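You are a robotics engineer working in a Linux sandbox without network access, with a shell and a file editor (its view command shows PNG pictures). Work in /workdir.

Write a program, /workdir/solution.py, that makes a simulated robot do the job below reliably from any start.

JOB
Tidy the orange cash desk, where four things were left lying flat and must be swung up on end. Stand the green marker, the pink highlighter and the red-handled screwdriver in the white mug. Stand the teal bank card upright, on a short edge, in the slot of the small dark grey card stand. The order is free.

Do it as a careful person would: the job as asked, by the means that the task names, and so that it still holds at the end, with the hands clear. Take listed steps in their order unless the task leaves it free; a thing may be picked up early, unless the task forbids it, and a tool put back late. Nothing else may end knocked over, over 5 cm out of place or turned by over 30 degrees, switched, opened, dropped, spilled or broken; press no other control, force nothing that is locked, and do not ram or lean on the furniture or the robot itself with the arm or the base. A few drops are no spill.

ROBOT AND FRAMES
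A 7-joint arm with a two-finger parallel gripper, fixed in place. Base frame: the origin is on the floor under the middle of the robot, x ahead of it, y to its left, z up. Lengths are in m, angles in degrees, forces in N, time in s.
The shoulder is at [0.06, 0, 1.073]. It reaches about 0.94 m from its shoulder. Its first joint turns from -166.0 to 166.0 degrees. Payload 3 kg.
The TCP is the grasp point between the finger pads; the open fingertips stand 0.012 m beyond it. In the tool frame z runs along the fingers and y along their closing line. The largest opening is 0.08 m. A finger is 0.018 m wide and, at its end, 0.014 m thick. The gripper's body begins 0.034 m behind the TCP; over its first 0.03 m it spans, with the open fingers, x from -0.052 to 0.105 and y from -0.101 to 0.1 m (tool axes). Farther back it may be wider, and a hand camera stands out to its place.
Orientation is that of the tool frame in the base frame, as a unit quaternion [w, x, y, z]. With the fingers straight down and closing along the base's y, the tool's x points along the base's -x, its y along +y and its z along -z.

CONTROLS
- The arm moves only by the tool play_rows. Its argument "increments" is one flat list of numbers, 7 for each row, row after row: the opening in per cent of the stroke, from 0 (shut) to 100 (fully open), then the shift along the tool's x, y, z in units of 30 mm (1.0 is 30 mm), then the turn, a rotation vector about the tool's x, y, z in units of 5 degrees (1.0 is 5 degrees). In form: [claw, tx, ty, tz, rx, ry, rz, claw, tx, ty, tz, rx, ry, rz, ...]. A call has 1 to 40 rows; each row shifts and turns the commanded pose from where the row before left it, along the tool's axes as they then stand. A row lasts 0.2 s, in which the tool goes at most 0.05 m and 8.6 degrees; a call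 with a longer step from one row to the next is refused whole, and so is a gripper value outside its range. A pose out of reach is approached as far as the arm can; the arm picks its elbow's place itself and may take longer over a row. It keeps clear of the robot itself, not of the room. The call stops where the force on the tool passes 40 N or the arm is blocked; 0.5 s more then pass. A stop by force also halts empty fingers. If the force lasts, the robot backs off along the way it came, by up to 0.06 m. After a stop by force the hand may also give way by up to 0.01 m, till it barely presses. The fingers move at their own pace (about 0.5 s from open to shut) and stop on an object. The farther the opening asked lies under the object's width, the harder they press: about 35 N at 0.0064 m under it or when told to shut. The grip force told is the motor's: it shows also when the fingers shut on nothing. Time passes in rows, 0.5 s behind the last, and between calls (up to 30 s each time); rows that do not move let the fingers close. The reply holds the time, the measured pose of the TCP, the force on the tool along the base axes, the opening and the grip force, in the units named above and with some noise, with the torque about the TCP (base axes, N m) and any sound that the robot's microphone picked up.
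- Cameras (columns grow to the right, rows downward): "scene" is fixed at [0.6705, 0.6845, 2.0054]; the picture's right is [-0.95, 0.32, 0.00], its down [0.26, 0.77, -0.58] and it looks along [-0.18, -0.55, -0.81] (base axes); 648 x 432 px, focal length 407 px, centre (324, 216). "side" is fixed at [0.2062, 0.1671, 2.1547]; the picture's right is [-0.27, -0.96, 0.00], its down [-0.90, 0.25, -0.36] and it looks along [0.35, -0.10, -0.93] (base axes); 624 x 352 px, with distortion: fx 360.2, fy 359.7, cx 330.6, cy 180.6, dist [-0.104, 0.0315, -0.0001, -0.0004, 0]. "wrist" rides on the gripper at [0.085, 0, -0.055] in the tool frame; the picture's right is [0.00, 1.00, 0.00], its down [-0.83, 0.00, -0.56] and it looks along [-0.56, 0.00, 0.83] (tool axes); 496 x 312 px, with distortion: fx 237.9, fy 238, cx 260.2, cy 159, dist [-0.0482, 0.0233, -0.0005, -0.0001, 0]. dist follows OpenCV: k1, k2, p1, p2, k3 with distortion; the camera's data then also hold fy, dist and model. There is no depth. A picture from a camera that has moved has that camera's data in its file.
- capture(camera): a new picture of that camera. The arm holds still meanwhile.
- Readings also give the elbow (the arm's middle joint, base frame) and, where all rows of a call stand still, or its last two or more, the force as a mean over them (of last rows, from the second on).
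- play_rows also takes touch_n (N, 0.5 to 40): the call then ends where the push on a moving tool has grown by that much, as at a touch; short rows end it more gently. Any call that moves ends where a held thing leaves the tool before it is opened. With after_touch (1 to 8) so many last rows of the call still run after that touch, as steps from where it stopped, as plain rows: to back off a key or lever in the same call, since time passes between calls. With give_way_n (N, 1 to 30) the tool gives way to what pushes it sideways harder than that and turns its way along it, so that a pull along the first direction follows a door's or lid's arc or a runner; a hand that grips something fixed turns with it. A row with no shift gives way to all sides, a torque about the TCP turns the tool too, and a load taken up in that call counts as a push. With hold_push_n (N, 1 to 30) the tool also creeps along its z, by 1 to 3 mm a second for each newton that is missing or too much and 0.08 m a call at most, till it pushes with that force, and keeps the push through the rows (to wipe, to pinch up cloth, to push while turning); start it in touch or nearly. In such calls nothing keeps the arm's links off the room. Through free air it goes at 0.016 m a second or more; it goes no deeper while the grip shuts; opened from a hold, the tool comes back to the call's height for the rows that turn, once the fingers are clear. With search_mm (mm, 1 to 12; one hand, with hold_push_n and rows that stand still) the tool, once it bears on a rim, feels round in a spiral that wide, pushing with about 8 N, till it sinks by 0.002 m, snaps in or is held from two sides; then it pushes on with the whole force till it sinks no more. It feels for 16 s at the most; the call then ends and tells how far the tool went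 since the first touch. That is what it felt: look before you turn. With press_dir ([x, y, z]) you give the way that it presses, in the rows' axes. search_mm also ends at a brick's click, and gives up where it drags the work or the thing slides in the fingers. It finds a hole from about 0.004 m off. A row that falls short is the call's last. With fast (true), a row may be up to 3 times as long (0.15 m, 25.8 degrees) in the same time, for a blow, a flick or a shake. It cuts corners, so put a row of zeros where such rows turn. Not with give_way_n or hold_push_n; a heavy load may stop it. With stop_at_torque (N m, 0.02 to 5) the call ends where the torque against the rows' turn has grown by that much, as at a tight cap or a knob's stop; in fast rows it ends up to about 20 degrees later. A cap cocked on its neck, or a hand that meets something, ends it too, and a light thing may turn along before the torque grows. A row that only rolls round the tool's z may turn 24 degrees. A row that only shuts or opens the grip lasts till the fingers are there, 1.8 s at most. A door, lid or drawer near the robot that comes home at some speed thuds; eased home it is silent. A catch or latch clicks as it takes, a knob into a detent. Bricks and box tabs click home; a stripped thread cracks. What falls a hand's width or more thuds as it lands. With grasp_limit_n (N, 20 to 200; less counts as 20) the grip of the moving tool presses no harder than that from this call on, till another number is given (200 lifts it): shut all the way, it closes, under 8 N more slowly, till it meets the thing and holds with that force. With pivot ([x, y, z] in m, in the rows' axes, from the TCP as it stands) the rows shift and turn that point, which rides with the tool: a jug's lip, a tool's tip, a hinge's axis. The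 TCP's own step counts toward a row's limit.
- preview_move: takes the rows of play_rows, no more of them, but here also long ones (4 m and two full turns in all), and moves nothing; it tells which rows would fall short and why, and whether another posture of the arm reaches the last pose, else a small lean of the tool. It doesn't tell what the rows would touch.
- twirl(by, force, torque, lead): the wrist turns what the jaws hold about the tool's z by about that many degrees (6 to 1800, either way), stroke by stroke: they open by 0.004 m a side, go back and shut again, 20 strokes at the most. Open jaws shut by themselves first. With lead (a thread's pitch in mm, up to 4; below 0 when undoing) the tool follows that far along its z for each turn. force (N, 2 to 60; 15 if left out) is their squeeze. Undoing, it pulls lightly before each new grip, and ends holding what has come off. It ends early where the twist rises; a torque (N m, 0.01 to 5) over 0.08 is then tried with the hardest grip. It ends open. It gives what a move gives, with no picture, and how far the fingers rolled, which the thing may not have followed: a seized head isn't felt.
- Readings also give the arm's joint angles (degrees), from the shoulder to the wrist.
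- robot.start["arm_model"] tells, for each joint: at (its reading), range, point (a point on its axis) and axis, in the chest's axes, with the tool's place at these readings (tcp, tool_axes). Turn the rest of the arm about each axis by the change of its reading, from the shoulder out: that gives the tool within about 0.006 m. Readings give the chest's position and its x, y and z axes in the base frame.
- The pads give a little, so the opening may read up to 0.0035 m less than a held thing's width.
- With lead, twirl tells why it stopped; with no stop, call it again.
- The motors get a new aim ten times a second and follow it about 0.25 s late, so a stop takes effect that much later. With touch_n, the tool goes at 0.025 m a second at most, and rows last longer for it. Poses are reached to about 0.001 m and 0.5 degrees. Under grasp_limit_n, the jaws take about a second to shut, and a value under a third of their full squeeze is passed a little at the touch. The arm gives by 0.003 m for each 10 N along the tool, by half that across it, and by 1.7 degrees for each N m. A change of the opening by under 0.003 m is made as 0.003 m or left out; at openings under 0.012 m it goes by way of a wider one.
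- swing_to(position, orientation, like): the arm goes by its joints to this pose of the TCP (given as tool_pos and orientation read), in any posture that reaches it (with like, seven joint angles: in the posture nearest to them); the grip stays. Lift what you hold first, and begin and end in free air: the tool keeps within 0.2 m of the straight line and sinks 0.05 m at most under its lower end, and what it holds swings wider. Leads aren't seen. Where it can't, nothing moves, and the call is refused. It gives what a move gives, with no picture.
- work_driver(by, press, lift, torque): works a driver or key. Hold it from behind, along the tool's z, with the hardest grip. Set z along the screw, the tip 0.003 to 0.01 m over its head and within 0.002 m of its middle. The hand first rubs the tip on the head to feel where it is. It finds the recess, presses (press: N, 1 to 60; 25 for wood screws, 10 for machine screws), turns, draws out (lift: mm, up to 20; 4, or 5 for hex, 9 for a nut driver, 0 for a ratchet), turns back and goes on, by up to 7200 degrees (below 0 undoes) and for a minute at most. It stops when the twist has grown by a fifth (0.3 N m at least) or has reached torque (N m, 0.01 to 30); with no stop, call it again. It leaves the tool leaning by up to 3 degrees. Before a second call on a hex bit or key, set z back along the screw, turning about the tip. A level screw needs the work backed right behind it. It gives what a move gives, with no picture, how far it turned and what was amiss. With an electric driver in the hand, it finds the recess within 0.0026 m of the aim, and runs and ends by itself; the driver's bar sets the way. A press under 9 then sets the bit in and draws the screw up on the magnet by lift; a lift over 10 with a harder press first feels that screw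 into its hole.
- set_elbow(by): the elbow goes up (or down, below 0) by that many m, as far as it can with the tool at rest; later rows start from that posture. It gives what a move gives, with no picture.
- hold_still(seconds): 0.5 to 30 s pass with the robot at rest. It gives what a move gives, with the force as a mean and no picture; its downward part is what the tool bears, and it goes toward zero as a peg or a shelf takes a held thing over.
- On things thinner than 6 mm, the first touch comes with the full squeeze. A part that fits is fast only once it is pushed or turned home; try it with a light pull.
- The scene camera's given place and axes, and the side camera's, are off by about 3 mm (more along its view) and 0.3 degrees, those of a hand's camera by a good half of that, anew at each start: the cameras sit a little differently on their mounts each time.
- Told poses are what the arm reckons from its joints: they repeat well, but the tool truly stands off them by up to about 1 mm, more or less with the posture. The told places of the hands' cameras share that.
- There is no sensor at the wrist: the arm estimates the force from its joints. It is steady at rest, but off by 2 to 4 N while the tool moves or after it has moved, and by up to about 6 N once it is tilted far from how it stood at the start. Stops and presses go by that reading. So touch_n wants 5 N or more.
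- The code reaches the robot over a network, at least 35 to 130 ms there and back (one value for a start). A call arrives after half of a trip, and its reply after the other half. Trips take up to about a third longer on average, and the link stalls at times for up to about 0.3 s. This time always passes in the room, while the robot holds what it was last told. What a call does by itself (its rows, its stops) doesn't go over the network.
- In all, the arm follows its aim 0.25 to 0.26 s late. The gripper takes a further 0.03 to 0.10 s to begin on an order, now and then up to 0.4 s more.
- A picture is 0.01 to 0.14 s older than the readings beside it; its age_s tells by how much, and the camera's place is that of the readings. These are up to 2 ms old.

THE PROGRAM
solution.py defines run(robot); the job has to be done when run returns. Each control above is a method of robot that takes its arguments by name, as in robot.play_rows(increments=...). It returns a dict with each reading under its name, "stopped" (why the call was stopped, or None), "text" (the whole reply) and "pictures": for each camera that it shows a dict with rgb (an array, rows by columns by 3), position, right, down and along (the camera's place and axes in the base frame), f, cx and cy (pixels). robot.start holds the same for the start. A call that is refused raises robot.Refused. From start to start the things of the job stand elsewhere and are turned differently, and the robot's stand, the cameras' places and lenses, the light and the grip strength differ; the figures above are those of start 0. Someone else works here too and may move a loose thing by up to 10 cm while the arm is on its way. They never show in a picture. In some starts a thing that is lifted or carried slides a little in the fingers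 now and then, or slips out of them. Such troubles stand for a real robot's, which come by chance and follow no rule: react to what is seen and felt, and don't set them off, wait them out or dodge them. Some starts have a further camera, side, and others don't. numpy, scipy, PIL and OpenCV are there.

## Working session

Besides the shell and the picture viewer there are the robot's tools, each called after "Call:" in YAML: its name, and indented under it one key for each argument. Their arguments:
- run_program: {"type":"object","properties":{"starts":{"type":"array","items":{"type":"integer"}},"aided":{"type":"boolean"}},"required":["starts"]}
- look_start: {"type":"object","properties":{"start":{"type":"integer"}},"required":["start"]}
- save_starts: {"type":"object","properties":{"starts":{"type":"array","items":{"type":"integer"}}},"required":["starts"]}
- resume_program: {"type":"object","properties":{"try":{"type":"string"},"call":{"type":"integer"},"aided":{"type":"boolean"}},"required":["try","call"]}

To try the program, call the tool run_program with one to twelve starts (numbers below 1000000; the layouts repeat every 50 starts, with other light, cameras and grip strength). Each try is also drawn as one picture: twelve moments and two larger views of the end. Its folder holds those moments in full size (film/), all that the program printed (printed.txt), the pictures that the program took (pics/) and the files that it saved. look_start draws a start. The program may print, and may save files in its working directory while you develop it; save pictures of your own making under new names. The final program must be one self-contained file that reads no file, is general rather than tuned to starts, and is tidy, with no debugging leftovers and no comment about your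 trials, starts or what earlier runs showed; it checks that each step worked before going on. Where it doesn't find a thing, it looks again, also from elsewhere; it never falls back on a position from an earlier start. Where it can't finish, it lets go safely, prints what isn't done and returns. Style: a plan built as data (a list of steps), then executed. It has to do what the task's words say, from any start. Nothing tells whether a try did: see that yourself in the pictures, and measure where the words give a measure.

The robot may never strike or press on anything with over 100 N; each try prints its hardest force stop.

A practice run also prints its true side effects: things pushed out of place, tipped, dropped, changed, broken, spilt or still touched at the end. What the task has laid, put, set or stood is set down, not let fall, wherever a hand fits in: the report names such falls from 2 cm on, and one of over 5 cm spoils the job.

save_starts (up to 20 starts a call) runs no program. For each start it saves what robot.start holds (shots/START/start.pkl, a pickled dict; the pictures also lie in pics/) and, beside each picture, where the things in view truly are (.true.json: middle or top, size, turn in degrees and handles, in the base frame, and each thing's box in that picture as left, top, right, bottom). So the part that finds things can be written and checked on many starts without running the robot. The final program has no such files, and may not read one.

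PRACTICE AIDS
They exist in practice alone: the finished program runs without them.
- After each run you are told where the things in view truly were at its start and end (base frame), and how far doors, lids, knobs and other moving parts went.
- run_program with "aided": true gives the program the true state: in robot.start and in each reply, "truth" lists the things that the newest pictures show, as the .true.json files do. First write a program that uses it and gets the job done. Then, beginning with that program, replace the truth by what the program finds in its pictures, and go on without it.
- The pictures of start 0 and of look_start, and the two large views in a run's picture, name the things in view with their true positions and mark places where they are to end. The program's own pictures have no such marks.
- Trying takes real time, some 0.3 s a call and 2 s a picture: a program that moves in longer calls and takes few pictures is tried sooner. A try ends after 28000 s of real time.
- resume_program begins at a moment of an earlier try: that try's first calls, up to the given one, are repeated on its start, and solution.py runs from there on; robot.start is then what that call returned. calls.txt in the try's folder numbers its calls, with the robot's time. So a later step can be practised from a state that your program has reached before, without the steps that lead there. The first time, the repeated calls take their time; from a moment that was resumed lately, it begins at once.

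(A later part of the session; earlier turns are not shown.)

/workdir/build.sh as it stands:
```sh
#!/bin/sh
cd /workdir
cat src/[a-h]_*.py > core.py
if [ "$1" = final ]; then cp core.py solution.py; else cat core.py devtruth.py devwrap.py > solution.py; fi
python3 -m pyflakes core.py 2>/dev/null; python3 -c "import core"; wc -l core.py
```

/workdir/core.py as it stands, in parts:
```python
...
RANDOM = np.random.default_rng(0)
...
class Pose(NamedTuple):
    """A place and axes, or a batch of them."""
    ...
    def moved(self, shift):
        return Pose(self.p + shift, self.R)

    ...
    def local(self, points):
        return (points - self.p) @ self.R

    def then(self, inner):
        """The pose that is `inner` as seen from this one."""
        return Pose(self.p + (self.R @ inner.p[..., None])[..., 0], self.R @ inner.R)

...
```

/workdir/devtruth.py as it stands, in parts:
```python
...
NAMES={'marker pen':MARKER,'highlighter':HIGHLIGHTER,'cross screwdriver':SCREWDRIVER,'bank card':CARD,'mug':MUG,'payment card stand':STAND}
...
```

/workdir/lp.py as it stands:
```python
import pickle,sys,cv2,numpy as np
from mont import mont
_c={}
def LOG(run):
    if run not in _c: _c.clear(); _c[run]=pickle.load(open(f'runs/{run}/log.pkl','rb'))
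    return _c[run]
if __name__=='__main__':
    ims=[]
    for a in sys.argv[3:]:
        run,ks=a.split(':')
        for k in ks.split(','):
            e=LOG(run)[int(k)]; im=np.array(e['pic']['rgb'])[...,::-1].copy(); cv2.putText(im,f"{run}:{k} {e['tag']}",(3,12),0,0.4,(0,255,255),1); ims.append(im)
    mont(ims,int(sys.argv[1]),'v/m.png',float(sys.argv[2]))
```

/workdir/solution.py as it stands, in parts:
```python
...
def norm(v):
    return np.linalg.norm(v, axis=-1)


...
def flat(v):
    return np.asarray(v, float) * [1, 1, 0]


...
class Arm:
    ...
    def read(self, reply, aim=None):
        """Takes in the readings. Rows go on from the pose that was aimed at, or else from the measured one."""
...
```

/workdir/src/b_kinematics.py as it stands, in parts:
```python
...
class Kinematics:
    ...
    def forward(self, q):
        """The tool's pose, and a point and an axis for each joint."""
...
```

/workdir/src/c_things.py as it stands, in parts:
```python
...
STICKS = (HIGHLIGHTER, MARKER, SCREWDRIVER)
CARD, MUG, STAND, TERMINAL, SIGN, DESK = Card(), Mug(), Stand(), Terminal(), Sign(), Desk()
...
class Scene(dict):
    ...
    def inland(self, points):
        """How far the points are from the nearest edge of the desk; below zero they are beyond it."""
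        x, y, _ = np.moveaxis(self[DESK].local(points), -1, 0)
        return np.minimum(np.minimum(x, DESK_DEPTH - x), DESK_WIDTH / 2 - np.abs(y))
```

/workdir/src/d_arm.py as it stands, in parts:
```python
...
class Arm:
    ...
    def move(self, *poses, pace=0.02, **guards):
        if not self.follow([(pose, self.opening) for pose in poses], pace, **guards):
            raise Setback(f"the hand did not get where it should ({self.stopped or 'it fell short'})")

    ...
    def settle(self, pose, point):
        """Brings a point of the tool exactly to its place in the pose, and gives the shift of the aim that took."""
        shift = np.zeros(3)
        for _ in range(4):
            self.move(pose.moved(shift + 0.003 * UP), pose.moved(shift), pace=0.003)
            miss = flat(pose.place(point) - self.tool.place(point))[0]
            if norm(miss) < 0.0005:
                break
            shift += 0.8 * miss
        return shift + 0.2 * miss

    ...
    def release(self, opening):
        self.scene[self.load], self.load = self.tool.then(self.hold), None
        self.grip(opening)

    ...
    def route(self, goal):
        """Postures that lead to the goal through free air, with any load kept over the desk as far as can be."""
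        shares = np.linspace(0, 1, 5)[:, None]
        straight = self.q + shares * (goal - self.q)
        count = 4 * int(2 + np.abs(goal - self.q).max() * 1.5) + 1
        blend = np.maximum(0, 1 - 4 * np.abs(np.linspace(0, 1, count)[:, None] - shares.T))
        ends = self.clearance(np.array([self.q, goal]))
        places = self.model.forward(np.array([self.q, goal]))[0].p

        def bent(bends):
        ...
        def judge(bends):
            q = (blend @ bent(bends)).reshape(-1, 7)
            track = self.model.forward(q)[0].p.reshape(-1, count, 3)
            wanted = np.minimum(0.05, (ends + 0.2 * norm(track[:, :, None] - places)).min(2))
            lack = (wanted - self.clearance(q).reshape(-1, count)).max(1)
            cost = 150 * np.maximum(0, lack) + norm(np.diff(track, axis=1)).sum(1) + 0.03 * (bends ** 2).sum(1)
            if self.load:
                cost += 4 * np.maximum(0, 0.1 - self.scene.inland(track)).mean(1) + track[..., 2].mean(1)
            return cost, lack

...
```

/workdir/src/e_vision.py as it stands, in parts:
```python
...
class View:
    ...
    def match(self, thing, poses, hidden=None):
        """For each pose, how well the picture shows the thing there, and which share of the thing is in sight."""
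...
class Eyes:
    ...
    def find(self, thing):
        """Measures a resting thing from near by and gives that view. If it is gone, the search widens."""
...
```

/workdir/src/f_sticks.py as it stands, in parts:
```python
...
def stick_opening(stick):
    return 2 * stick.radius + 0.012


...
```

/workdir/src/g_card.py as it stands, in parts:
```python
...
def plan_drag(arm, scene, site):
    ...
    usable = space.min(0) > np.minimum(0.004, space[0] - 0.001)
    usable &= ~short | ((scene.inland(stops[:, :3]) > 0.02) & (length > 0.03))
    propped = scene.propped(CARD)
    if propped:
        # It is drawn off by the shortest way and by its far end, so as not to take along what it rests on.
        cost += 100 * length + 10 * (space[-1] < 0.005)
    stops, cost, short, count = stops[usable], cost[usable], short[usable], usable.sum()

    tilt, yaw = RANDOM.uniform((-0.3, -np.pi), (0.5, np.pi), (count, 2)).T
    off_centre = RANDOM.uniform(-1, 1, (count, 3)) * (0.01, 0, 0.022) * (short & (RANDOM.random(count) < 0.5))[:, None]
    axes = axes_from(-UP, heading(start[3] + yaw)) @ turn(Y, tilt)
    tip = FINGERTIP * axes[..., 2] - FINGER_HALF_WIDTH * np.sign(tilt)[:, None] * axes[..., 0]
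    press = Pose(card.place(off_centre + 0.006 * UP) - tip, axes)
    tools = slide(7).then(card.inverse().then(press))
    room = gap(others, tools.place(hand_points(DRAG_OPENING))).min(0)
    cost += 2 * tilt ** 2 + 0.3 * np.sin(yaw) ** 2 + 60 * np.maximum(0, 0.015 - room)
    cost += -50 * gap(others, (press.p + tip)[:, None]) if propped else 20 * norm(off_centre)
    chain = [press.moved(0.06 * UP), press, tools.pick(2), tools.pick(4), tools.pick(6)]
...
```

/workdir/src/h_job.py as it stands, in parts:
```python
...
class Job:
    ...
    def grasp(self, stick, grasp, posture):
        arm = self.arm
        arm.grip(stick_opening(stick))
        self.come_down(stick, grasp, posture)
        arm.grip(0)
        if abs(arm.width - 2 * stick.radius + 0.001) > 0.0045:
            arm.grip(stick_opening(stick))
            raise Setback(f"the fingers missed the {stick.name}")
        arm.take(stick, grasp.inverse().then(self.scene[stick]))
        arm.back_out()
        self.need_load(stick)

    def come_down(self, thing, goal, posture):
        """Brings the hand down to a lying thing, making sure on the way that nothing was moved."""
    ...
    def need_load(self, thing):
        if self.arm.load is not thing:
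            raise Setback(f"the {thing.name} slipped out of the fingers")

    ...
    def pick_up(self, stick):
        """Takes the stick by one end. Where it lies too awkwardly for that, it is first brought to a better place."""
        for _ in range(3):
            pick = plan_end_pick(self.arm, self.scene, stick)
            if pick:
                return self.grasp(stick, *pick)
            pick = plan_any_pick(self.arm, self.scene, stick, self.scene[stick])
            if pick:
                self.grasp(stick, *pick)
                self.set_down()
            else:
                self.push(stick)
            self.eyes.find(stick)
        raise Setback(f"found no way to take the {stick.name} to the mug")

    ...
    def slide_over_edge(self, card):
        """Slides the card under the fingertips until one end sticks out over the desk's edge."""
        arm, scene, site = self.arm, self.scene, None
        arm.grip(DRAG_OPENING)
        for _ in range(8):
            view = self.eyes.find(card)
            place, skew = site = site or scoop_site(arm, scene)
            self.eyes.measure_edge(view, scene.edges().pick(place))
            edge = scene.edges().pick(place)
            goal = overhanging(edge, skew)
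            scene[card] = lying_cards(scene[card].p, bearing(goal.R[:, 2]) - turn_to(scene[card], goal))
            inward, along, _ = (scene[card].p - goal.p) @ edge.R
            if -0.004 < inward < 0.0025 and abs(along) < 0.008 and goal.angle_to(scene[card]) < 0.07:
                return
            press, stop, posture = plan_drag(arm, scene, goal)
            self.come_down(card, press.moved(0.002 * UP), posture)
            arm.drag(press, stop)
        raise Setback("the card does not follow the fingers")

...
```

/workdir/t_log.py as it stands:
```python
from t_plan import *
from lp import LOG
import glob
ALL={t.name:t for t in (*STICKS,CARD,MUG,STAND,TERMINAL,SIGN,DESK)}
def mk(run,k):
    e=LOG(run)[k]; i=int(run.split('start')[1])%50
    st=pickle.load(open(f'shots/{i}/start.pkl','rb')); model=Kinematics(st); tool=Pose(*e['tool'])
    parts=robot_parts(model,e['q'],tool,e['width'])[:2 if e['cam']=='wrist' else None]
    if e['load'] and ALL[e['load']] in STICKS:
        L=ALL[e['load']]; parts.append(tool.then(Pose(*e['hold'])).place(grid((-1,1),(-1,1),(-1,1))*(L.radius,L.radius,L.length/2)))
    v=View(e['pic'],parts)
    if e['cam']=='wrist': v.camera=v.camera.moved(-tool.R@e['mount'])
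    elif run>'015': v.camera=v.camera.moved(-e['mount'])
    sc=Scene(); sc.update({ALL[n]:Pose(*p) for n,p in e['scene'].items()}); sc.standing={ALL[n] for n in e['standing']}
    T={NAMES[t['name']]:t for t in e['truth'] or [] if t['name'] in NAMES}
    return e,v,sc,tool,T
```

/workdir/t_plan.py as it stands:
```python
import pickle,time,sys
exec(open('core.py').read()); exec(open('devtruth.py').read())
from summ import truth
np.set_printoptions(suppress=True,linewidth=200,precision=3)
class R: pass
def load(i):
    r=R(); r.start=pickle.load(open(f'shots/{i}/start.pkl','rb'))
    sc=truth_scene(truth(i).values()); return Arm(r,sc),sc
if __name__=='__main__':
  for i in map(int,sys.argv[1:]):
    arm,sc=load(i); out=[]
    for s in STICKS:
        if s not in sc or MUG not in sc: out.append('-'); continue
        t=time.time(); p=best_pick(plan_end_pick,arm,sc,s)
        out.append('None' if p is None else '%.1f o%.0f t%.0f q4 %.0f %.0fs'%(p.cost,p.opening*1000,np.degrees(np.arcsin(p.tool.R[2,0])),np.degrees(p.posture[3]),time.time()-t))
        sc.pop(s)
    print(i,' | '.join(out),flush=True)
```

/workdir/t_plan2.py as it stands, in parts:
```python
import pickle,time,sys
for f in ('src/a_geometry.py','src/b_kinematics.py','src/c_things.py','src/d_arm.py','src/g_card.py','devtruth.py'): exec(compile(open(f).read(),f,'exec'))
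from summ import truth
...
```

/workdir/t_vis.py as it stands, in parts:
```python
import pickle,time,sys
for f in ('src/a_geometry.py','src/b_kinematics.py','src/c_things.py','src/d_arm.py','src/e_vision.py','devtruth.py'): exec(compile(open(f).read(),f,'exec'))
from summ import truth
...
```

```bash
cd /workdir && grep -H "passed its limit" runs/*/out.txt | sed -E 's/the force on the tool passed its limit//; s/\(the readings are from af//' | cut -c1-170; echo; grep -h "found teal" runs/03[237]*/out.txt | wc -l; sed -n '/^37[0-9]s\|^38[0-9]s/,$p' runs/037_start69/out.txt | cut -c1-130 | head -40; echo; sed -n '1,32p' runs/037_start56/out.txt | cut -c1-130 | tail -28
```

```text
runs/017_start16/out.txt:    [stop] play_rows stopped in row 2:  at 40 N  [0.4348, 0.3869, 1.1241] [0.9, -0.9, -1.0] 265.4
runs/017_start6/out.txt:    [stop] play_rows stopped in row 2:  at 40 N  [0.5022, 0.4328, 1.1237] [-2.0, -0.9, -0.3] 372.3
runs/022_start17/out.txt:    [stop] play_rows stopped in row 15:  at 40 N (the readings are from a [0.4172, 0.3767, 1.1236] [-3.4, -0.3, 2.5] 341.5
runs/022_start22/out.txt:    [stop] play_rows stopped in row 13:  at 40 N (the readings are from a [0.4354, 0.3757, 1.1238] [-2.0, -0.8, 2.9] 439.3
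runs/022_start24/out.txt:    [stop] play_rows stopped in row 40:  at 40 N (the readings are from a [0.5349, 0.0319, 1.1236] [0.7, 1.0, -0.2] 278.5
runs/025_start22/out.txt:    [stop] play_rows stopped in row 17:  at 40 N (the readings are from a [0.4992, 0.3219, 1.1903] [-2.3, -0.8, 1.9] 601.9
runs/037_start58/out.txt:    [stop] play_rows stopped in row 4:  at 40 N  [0.4615, 0.2143, 1.1235] [0.4, -0.4, -0.7] 435.8
runs/037_start62/out.txt:    [stop] play_rows stopped in row 4:  at 40 N  [0.3636, 0.3521, 1.1235] [-0.1, -0.2, 1.4] 408.2
runs/037_start67/out.txt:    [stop] play_rows stopped in row 2:  at 40 N  [0.4101, 0.374, 1.1233] [-0.6, -1.2, 1.1] 347.0

100
372s cpu123 p80 stand_in_slot teal
    [stop] play_rows stopped in row 5: the held thing left the tool; the commanded pose is now the measured one [0.518, -0.0599, 1
teal bank card, stand_in_slot: the move was cut short (stopped in row 5: the held thing left the tool; the commanded pose is now t
374s cpu123 p80 locate teal
    found card stand [ 0.119 -0.367  0.   ] err [ 0 -1  0]
379s cpu124 p84 slide_over_edge teal
    found teal bank card [ 0.171 -0.38   0.   ] err [-2  0 -8]
    scoop [ 0.22  -0.458] [90. 42.] 1.0
    touch [-0.4 -0.2  6.6]
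    touch [-0.1 -0.2  6.4]
    found teal bank card [ 0.195 -0.401  0.   ] err [0 0 0]
    found teal bank card [ 0.236 -0.413  0.   ] err [1 0 0]
    found teal bank card [ 0.221 -0.439  0.   ] err [1 0 0]
    found teal bank card [ 0.255 -0.437  0.   ] err [1 0 0]
    found teal bank card [ 0.222 -0.441  0.   ] err [1 0 0]
    found teal bank card [ 0.247 -0.416  0.   ] err [1 0 0]
    found teal bank card [ 0.219 -0.438  0.   ] err [1 0 0]
teal bank card, slide_over_edge: the card does not follow the fingers
561s cpu164 p118 locate teal
    [truly moved] teal bank card [0.598, -0.119, 1.11] [0.638, -0.12, 1.11] locate teal 118
    found card stand [ 0.119 -0.374  0.   ] err [0 0 0]
564s cpu165 p121 slide_over_edge teal
    found teal bank card [ 0.258 -0.439  0.   ] err [1 0 0]
    scoop [ 0.22  -0.458] [90. 42.] 1.0
    found teal bank card [ 0.221 -0.458  0.   ] err [1 0 0]
595s cpu174 p127 scoop_up teal
    scoop [ 0.221 -0.457] [92. 42.] 1.0
617s cpu175 p131 square_up teal
    touch [ 0.3 -0.1 16.4]
    [in hand off] [  1.   0. -18.] 0.001 pic 131
    edge 0.38 err [0 0 0]
    edge hold [ 1.2  0.1 22. ] 0.001
640s cpu176 p132 stand_in_slot teal
    slot 0.88 err [0 2 0]
    touch [-0.  -0.1  2.6]
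660s cpu176 p133 check_slot teal
664s cpu177 p134 check_all cool
    found white mug [0.117 0.265 0.   ] err [0 2 0]
    in mug pink err [-1  0 -1] lean 2.0 [1.117, 1.239]
    in mug green err [-2  2 -2] lean 12.0 [1.116, 1.254]

    found pink highlighter [0.291 0.114 0.008] err [-2  2  0]
99s cpu66 p15 pick_up pink
99s cpu66 p15 push pink
    [truly moved] pink highlighter [0.721, 0.429, 1.118] [0.697, 0.417, 1.118] push pink 17
    found pink highlighter [0.268 0.102 0.008] err [-1  1  0]
    grasp tilt 15.0 width 0.0147
142s cpu71 p21 set_down 
    [stop] play_rows stopped in row 9: the held thing left the tool; the commanded pose is now the measured one [0.7088, -0.0239, 
    touch [-1.  -0.3 12.5]
    touch [-1.  -0.2 12.5]
    found pink highlighter [ 0.281 -0.351  0.008] err [-1  0  0]
    grasp tilt -1.0 width 0.0147
211s cpu83 p35 set_down 
    [truly moved] pink highlighter [0.71, -0.035, 1.118] [0.685, -0.046, 1.118] set_down  35
    found pink highlighter [ 0.257 -0.362  0.008] err [0 1 0]
pink highlighter, pick_up: found no way to take the pink highlighter to the mug
224s cpu85 p36 locate pink
    found white mug [ 0.312 -0.049  0.   ] err [-1  0  0]
    found pink highlighter [ 0.255 -0.361  0.008] err [-1  1  0]
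233s cpu87 p41 pick_up pink
    grasp tilt -10.0 width 0.015
249s cpu91 p44 stand_in_mug pink
    in hand pink before err [-2  1 -1] after err [-2  1 -1] 0.0
    touch [-1.   0.8  5.4]
285s cpu99 p52 check_mug pink
    found white mug [ 0.314 -0.049  0.   ] err [0 0 0]
    in mug pink err [-1 -2 -1] lean 9.0 [1.116, 1.24]
291s cpu101 p54 locate green
```

```bash
cd /workdir && sed -n '/^471s/,/cannot see/p' runs/037_start58/out.txt | cut -c1-150; python3 - <<'E'
from t_log import *
L=LOG('037_start58')
for k in range(114,150):
    e=L[k]; t=[t for t in e['truth'] or [] if t['name']=='bank card']
    if e['cam']!='side': print(k,e['tag'][:14],e['cam'],np.round(e['tool'][0],3),[(x['centre'],x['tilt']) for x in t])
print(L[114]['scene']['orange desk'][0])
E
```

```text
471s cpu165 p114 scoop_up teal
    scoop [0.015 0.007] [-19.  30.] 1.0
488s cpu166 p118 square_up teal
    [stop] play_rows stopped in row 12: the held thing left the tool; the commanded pose is now the measured on [0.6251, -0.0482, 1.262] [-2.3, 1.0, -
teal bank card, square_up: the move was cut short (stopped in row 12: the held thing left the tool; the commanded pose is now the measured one)
501s cpu167 p118 locate teal
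    found card stand [ 0.121 -0.372  0.   ] err [ 0 -1  0]
    [refused] swing_to [9.7, -54.0, -3.5, 134.0, -27.0, 82.0, -73.8] [14.7, -69.0, -7.0, 140.5, -29.7, 80.4, -39.8]
508s cpu168 p122 slide_over_edge teal
    found teal bank card [ 0.362 -0.282  0.   ] err [-1 -1  0]
    scoop [ 0.26  -0.458] [90. 42.] 1.0
    found teal bank card [ 0.318 -0.331  0.   ] err [ 1 -1  0]
    found teal bank card [ 0.26  -0.458  0.   ] err [ 0 -1  0]
572s cpu182 p135 scoop_up teal
    scoop [ 0.26  -0.457] [89. 42.] 1.0
595s cpu182 p139 square_up teal
    [stop] play_rows stopped in row 3: the held thing left the tool; the commanded pose is now the measured one [0.5355, -0.093, 1.2854] [0.1, 0.2, -2
    [sound] heard: thud 605.1
teal bank card, square_up: the move was cut short (stopped in row 3: the held thing left the tool; the commanded pose is now the measured one)
605s cpu183 p139 locate teal
    [sound] heard: thud, thud 607.1
    found card stand [ 0.12  -0.371  0.   ] err [-1  1  0]
610s cpu184 p143 slide_over_edge teal
teal bank card, slide_over_edge: cannot see the teal bank card
114 scoop_up teal scene [0.282 0.295 1.114] [([0.346, 0.274, 1.11], 90)]
116 scoop_up teal scene [0.382 0.26  1.198] [([0.413, 0.252, 1.18], 120)]
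118 locate teal scene [ 0.625 -0.048  1.262] [([0.692, -0.016, 1.111], 90)]
120 locate teal wrist [ 0.429 -0.052  1.289] [([0.692, -0.016, 1.11], 90)]
121 locate teal wrist [ 0.321 -0.071  1.333] [([0.692, -0.016, 1.11], 90)]
122 slide_over_edg scene [ 0.321 -0.071  1.333] [([0.692, -0.016, 1.11], 90)]
124 slide_over_edg wrist [0.626 0.023 1.285] [([0.692, -0.016, 1.11], 90)]
125 slide_over_edg scene [ 0.68  -0.025  1.184] [([0.692, -0.016, 1.11], 90)]
127 slide_over_edg wrist [ 0.68  -0.025  1.152] [([0.692, -0.016, 1.11], 90)]
128 slide_over_edg wrist [0.643 0.034 1.276] [([0.646, -0.065, 1.11], 90)]
129 slide_over_edg wrist [ 0.594 -0.044  1.284] [([0.646, -0.065, 1.11], 90)]
130 slide_over_edg scene [ 0.656 -0.065  1.183] [([0.646, -0.065, 1.11], 90)]
132 slide_over_edg wrist [ 0.656 -0.066  1.15 ] [([0.646, -0.065, 1.11], 90)]
133 slide_over_edg wrist [ 0.597 -0.038  1.292] [([0.589, -0.189, 1.11], 90)]
134 slide_over_edg wrist [ 0.538 -0.159  1.312] [([0.589, -0.189, 1.11], 90)]
135 scoop_up teal scene [ 0.588 -0.253  1.115] [([0.589, -0.189, 1.11], 90)]
137 scoop_up teal scene [ 0.59  -0.144  1.211] [([0.589, -0.114, 1.184], 48)]
139 locate teal scene [ 0.536 -0.093  1.285] [([0.607, -0.375, 0.559], 88)]
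141 locate teal wrist [ 0.477 -0.135  1.282] [([0.558, -0.403, 0.0], 90)]
142 locate teal wrist [ 0.367 -0.128  1.317] [([0.558, -0.403, 0.0], 90)]
143 slide_over_edg scene [ 0.368 -0.129  1.317] [([0.558, -0.403, 0.0], 90)]
145 slide_over_edg scene [ 0.368 -0.129  1.317] [([0.558, -0.403, 0.0], 90)]
147 slide_over_edg wrist [0.449 0.187 1.448] [([0.558, -0.403, 0.0], 90)]
148 slide_over_edg wrist [0.588 0.238 1.456] [([0.558, -0.403, 0.0], 90)]
149 slide_over_edg wrist [ 0.479 -0.016  1.45 ] [([0.558, -0.403, 0.0], 90)]
[0.33  0.266 1.11 ]
```

```bash
cd /workdir && cat > t_spike.py <<'E'
from t_log import *
import os,re
ok=[];bad=[]
for run in sorted(os.listdir('runs')):
    if run[:3]<'017' or not os.path.exists(f'runs/{run}/log.pkl'): continue
    sp=[eval(m) for m in re.findall(r'passed its limit.*?(\[[^\]]*\])',open(f'runs/{run}/out.txt').read())]
    L=LOG(run); ds=[]
    for k,e in enumerate(L):
        if 'slide' in e['tag'] and e['cam']=='wrist' and e['tool'][0][2]<1.16:
            ds.append((e['tool'][0],np.degrees(np.arcsin(e['tool'][1][2,0]))))
    hit={int(np.argmin([norm(flat(d[0]-s)) for d in ds])) for s in sp if s[2]<1.13}
    for i,d in enumerate(ds): (bad if i in hit else ok).append(round(float(d[1]),1))
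print(sorted(bad)); print(sorted(ok))
E
python3 t_spike.py
cat > exp3.py <<'E'
def run(robot):
    print(robot.start['text'][:700])
    r=robot.play_rows(increments=[100*0.014/0.08,0,0,-0.1333,0,0,0]*3); print(r['text'][:700])
E
cp exp3.py solution.py
```

```text
[-2.1, -1.1, 0.0, 0.4, 0.5, 2.0, 2.9, 5.7]
[-14.3, -11.9, -11.7, -7.6, -7.1, -6.4, -6.1, -5.9, -5.3, -5.2, -4.6, -4.6, -4.1, -4.0, -3.9, -3.5, -3.4, -3.4, -3.3, -3.3, -3.2, -3.0, -2.8, -2.5, -1.8, -1.8, -1.8, -1.8, -1.8, -1.7, -1.3, -1.3, -1.2, -1.2, -1.1, -0.9, -0.9, -0.9, -0.8, -0.7, -0.7, -0.6, -0.5, -0.4, -0.3, -0.3, -0.3, -0.3, -0.2, -0.2, -0.1, 0.0, 0.2, 0.2, 0.3, 0.5, 0.5, 0.6, 0.7, 0.9, 1.0, 1.2, 1.3, 1.3, 1.4, 1.4, 1.5, 1.6, 1.6, 1.8, 1.8, 1.8, 1.8, 1.9, 1.9, 2.1, 2.3, 2.4, 2.4, 2.5, 2.5, 2.5, 2.6, 2.6, 2.9, 3.1, 3.1, 3.2, 3.2, 3.2, 3.2, 3.3, 3.3, 3.4, 3.4, 3.6, 3.7, 3.9, 4.1, 4.1, 4.1, 4.1, 4.2, 4.2, 4.2, 4.3, 4.6, 4.6, 4.8, 5.0, 5.0, 5.2, 5.2, 5.2, 5.6, 5.7, 5.9, 6.0, 6.1, 6.2, 6.5, 6.6, 6.7, 6.8, 7.1, 7.4, 7.7, 7.9, 8.0, 8.3, 8.5, 8.5, 8.5, 8.6, 9.0, 9.2, 9.3, 9.5, 9.5, 9.9, 10.3, 10.4, 10.8, 11.4, 12.2, 12.5, 15.8, 17.3, 17.4, 17.4, 20.4, 20.9, 22.1, 22.7, 22.7, 23.2, 24.7]
```

Call:
resume_program:
  try: "037_start67"
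  call: 186
  aided: true

```text
start 67: the program ran to its end; ended at 348 s after 1 calls; force stops 1, the hardest at 40 N; side effects: none; picture: runs/038_start67/film.png
truly, at the start (base frame, m): marker pen middle [0.449, 0.297, 1.119], turned -22.0 degrees; mug middle [0.658, 0.276, 1.157], turned 32.0 degrees; highlighter middle [0.825, 0.198, 1.118], turned -101.0 degrees; cross screwdriver middle [0.609, 0.145, 1.117], turned -90.0 degrees; bank card middle [0.437, 0.385, 1.11], turned -90.0 degrees; payment card stand first well top [0.5, -0.105, 1.122], turned -90.0 degrees; card terminal two key middle [0.525, 0.045, 1.153], slid to -0.0 (shut 0.0, open 0.003); card terminal five key middle [0.499, 0.045, 1.153], slid to -0.0 (shut 0.0, open 0.003); card terminal one key middle [0.525, 0.071, 1.153], slid to -0.0 (shut 0.0, open 0.003); card terminal four key middle [0.499, 0.071, 1.153], slid to -0.0 (shut 0.0, open 0.003); card terminal three key middle [0.525, 0.019, 1.153], slid to -0.0 (shut 0.0, open 0.003); card terminal six key middle [0.499, 0.019, 1.153], slid to -0.0 (shut 0.0, open 0.003); card terminal eight key middle [0.473, 0.045, 1.153], slid to -0.0 (shut 0.0, open 0.003); card terminal seven key middle [0.473, 0.071, 1.153], slid to -0.0 (shut 0.0, open 0.003); card terminal nine key middle [0.473, 0.019, 1.153], slid to -0.0 (shut 0.0, open 0.003); card terminal zero key middle [0.447, 0.045, 1.153], slid to -0.0 (shut 0.0, open 0.003)
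truly, at the end (base frame, m): marker pen middle [0.645, 0.292, 1.185], turned -98.0 degrees; mug middle [0.658, 0.276, 1.157], turned 32.0 degrees; highlighter middle [0.662, 0.255, 1.178], turned -26.0 degrees; cross screwdriver middle [0.627, 0.247, 1.188], turned 68.0 degrees; bank card middle [0.395, 0.375, 1.11], turned -90.0 degrees; payment card stand first well top [0.5, -0.105, 1.122], turned -90.0 degrees; card terminal clear key middle [0.447, 0.071, 1.153], slid to -0.0 (shut 0.0, open 0.003); card terminal seven key middle [0.473, 0.071, 1.153], slid to -0.0 (shut 0.0, open 0.003); card terminal four key middle [0.499, 0.071, 1.153], slid to -0.0 (shut 0.0, open 0.003); card terminal one key middle [0.525, 0.071, 1.153], slid to -0.0 (shut 0.0, open 0.003); camera box middle [0.271, 0.503, 0.865], turned 1.0 degrees; card terminal zero key middle [0.447, 0.045, 1.153], slid to -0.0 (shut 0.0, open 0.003); card terminal eight key middle [0.473, 0.045, 1.153], slid to -0.0 (shut 0.0, open 0.003); card terminal five key middle [0.499, 0.045, 1.153], slid to -0.0 (shut 0.0, open 0.003); card terminal two key middle [0.525, 0.045, 1.153], slid to -0.0 (shut 0.0, open 0.003); card terminal middle [0.53, 0.045, 1.141], turned -90.0 degrees
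truly, parts that move: card terminal two key slides from 0 (shut) to 3 (open) mm: -0 at the start, -0 to -0 on the way, -0 at the end; card terminal five key slides from 0 (shut) to 3 (open) mm: -0 at the start, -0 to -0 on the way, -0 at the end; card terminal one key slides from 0 (shut) to 3 (open) mm: -0 at the start, -0 to -0 on the way, -0 at the end; card terminal four key slides from 0 (shut) to 3 (open) mm: -0 at the start, -0 to -0 on the way, -0 at the end; card terminal three key slides from 0 (shut) to 3 (open) mm: -0 at the start, -0 to -0 on the way, -0 at the end; card terminal six key slides from 0 (shut) to 3 (open) mm: -0 at the start, -0 to -0 on the way, -0 at the end; card terminal eight key slides from 0 (shut) to 3 (open) mm: -0 at the start, -0 to -0 on the way, -0 at the end; card terminal seven key slides from 0 (shut) to 3 (open) mm: -0 at the start, -0 to -0 on the way, -0 at the end
time_s: 347.0
tool_pos: [0.4102, 0.3737, 1.1233]
orientation: [0.0, 0.995, -0.095, 0.0]
wrist_force: [-0.6, -1.2, 1.1]
moment: [-0.07, -0.07, 0.06]
gripper_width: 0.0137
grasp_force: 0.0
joint angles: [32.5, -8.3, 13.6, 120.0, 2.1, 68.0, -123.9]
elbow: [0.078, 0.0339, 1.3969]
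joints allow a turn about the tool's z of: [240.0, -80.0]
chest position: [0.0, 0.0001, 1.0729]
chest axes: [[1.0, 0.0, 0.0], [0.0, 1.0, 0.0], [0.0, 0.0, 1.0]]
stops so far: 1, the hardest at 40 N
stopped in row 2: the force on the tool passed its limit at 40 N (the readings are from after the stop); the commanded pose is now the measured one
time_s: 348.1
tool_pos: [0.4109, 0.3733, 1.1353]
orientation: [-0.001, 0.995, -0.095, 0.001]
wrist_force: [-1.7, 0.3, 0.5]
moment: [-0.22, -0.13, 0.07]
gripper_width: 0.0137
grasp_force: 0.1
joint angles: [32.5, -8.7, 13.5, 118.7, 2.1, 69.7, -124.0]
elbow: [0.0758, 0.033, 1.3981]
joints allow a turn about the tool's z of: [240.0, -80.0]
chest position: [0.0, 0.0001, 1.0729]
chest axes: [[1.0, 0.0, 0.0], [0.0, 1.0, 0.0], [0.0, 0.0, 1.0]]
stops so far: 1, the hardest at 40 N
```

```bash
cd /workdir && python3 - <<'E'
def sub(p,pairs):
    s=open(p).read()
    for old,new in pairs:
        assert s.count(old)==1,(p,old)
        s=s.replace(old,new)
    open(p,'w').write(s)
sub('src/g_card.py',[
("    tilt, yaw = RANDOM.uniform((-0.3, -np.pi), (0.5, np.pi), (count, 2)).T\n",
 "    # The hand always leans a little, so that the fingertips bear on one edge and not flat.\n    tilt, yaw = RANDOM.uniform((-0.16, -np.pi), (0.36, np.pi), (count, 2)).T\n    tilt += 0.14 * np.sign(tilt)\n"),
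])
E
./build.sh
cat > t_slip.py <<'E'
from t_log import *
import os,re
np.set_printoptions(suppress=True,precision=2,linewidth=200)
rows=[]
for run in sorted(os.listdir('runs')):
    if run[:3]<'014' or not os.path.exists(f'runs/{run}/log.pkl'): continue
    txt=open(f'runs/{run}/out.txt').read().split('\n'); L=LOG(run); col=None
    for i,l in enumerate(txt):
        m=re.match(r'\d+s cpu\d+ p(\d+) (\w+) (\w+)',l)
        if m: col=m[3]
        if '[stop]' in l and 'left the tool' in l:
            p=np.array(eval(re.findall(r'\[[-\d., ]+\]',l)[0])); k=next((int(re.match(r'\d+s cpu\d+ p(\d+)',x)[1]) for x in txt[i:] if re.match(r'\d+s cpu',x)),None)
            if k is None: continue
            th=[t for t in (*STICKS,CARD) if t.colour==col][0]; c=None
            for e in L[k:k+6]:
                for t in e['truth'] or []:
                    if NAMES.get(t['name']) is th: c=np.array(t['centre'])
            if c is None: continue
            d=Pose(*L[k]['scene']['orange desk'])
            if p[2]>1.2: rows.append((col,run[:3]+run[9:],d.local(p),d.local(c),norm(flat(c-p))))
for r in sorted(rows,key=lambda r:(r[0],r[2][2])): print(*r[:4],'%.2f'%r[4])
E
python3 t_slip.py
```

```text
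1784 core.py
green 03336 [0.26 0.11 0.21] [0.3  0.11 0.01] 0.04
pink 03333 [0.28 0.09 0.11] [0.29 0.12 0.01] 0.03
pink 03237 [0.08 0.03 0.14] [0.12 0.03 0.01] 0.04
pink 03773 [0.33 0.04 0.14] [0.4  0.05 0.01] 0.08
pink 03237 [0.34 0.04 0.16] [0.36 0.01 0.01] 0.04
pink 03237 [0.19 0.13 0.21] [0.21 0.13 0.01] 0.02
red 03322 [ 0.25 -0.02  0.09] [0.27 0.02 0.01] 0.04
red 03758 [ 0.19 -0.05  0.1 ] [ 0.25 -0.02  0.01] 0.06
red 03337 [ 0.24 -0.02  0.1 ] [ 0.29 -0.04  0.01] 0.05
red 03333 [ 0.35 -0.02  0.21] [ 0.35 -0.11  0.01] 0.10
red 03322 [0.33 0.19 0.25] [0.4  0.04 0.01] 0.17
red 02222 [0.31 0.13 0.29] [0.48 0.3  0.01] 0.24
teal 02522 [0.07 0.07 0.1 ] [0.11 0.05 0.  ] 0.04
teal 02530 [0.07 0.08 0.11] [0.12 0.06 0.  ] 0.05
teal 02530 [ 0.19 -0.34  0.12] [ 0.17 -0.41  0.01] 0.08
teal 02521 [ 0.11 -0.37  0.13] [ 0.06 -0.36  0.01] 0.05
teal 03769 [ 0.14 -0.37  0.14] [ 0.17 -0.38  0.01] 0.04
teal 02522 [0.11 0.03 0.14] [0.16 0.07 0.  ] 0.07
teal 03758 [ 0.3  -0.31  0.15] [ 0.36 -0.28  0.  ] 0.07
teal 03021 [ 0.18 -0.35  0.16] [ 0.19 -0.33  0.  ] 0.02
teal 0143 [ 0.16 -0.02  0.16] [ 0.29 -0.11  0.  ] 0.16
teal 02530 [ 0.08 -0.04  0.16] [ 0.13 -0.03  0.  ] 0.04
teal 03336 [ 0.27 -0.3   0.17] [ 0.34 -0.37  0.  ] 0.10
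teal 03758 [ 0.21 -0.36  0.18] [ 0.23 -0.67 -1.11] 0.31
teal 02223 [ 0.25 -0.06  0.18] [ 0.21 -0.04  0.  ] 0.04
teal 03773 [ 0.16 -0.03  0.19] [ 0.23 -0.05  0.  ] 0.08
teal 03758 [ 0.28 -0.03  0.24] [ 0.12 -0.04  0.  ] 0.16
```

```bash
cd /workdir && python3 - <<'E'
def sub(p,pairs):
    s=open(p).read()
    for old,new in pairs:
        assert s.count(old)==1,(p,old)
        s=s.replace(old,new)
    open(p,'w').write(s)
sub('src/h_job.py',[
('''        self.need_load(stick)
        arm.release(stick_opening(stick))
''','''        # Resting against the rim already, it does not topple and skid when it is let go.
        arm.move(arm.aim.moved(flat(seat.p - arm.tool.p)))
        self.need_load(stick)
        arm.release(stick_opening(stick))
'''),
("        for _ in range(3):\n            pick = plan_end_pick","        for _ in range(4):\n            pick = plan_end_pick"),
("        for _ in range(8):\n            view = self.eyes.find(card)","        for _ in range(10):\n            view = self.eyes.find(card)"),
])
sub('src/d_arm.py',[
('''            track = self.model.forward(q)[0].p.reshape(-1, count, 3)
''','''            tools = self.model.forward(q)[0]
            track = tools.p.reshape(-1, count, 3)
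'''),
('''                cost += 4 * np.maximum(0, 0.1 - self.scene.inland(track)).mean(1) + track[..., 2].mean(1)
''','''                carried = tools.then(self.hold).p.reshape(-1, count, 3)
                cost += (6 * np.maximum(0, 0.16 - self.scene.inland(carried)) + 2 * carried[..., 2]).mean(1)
'''),
("with any load kept over the desk as far as can be","with any load kept low and well over the desk"),
])
E
./build.sh
```

```text
1788 core.py
```

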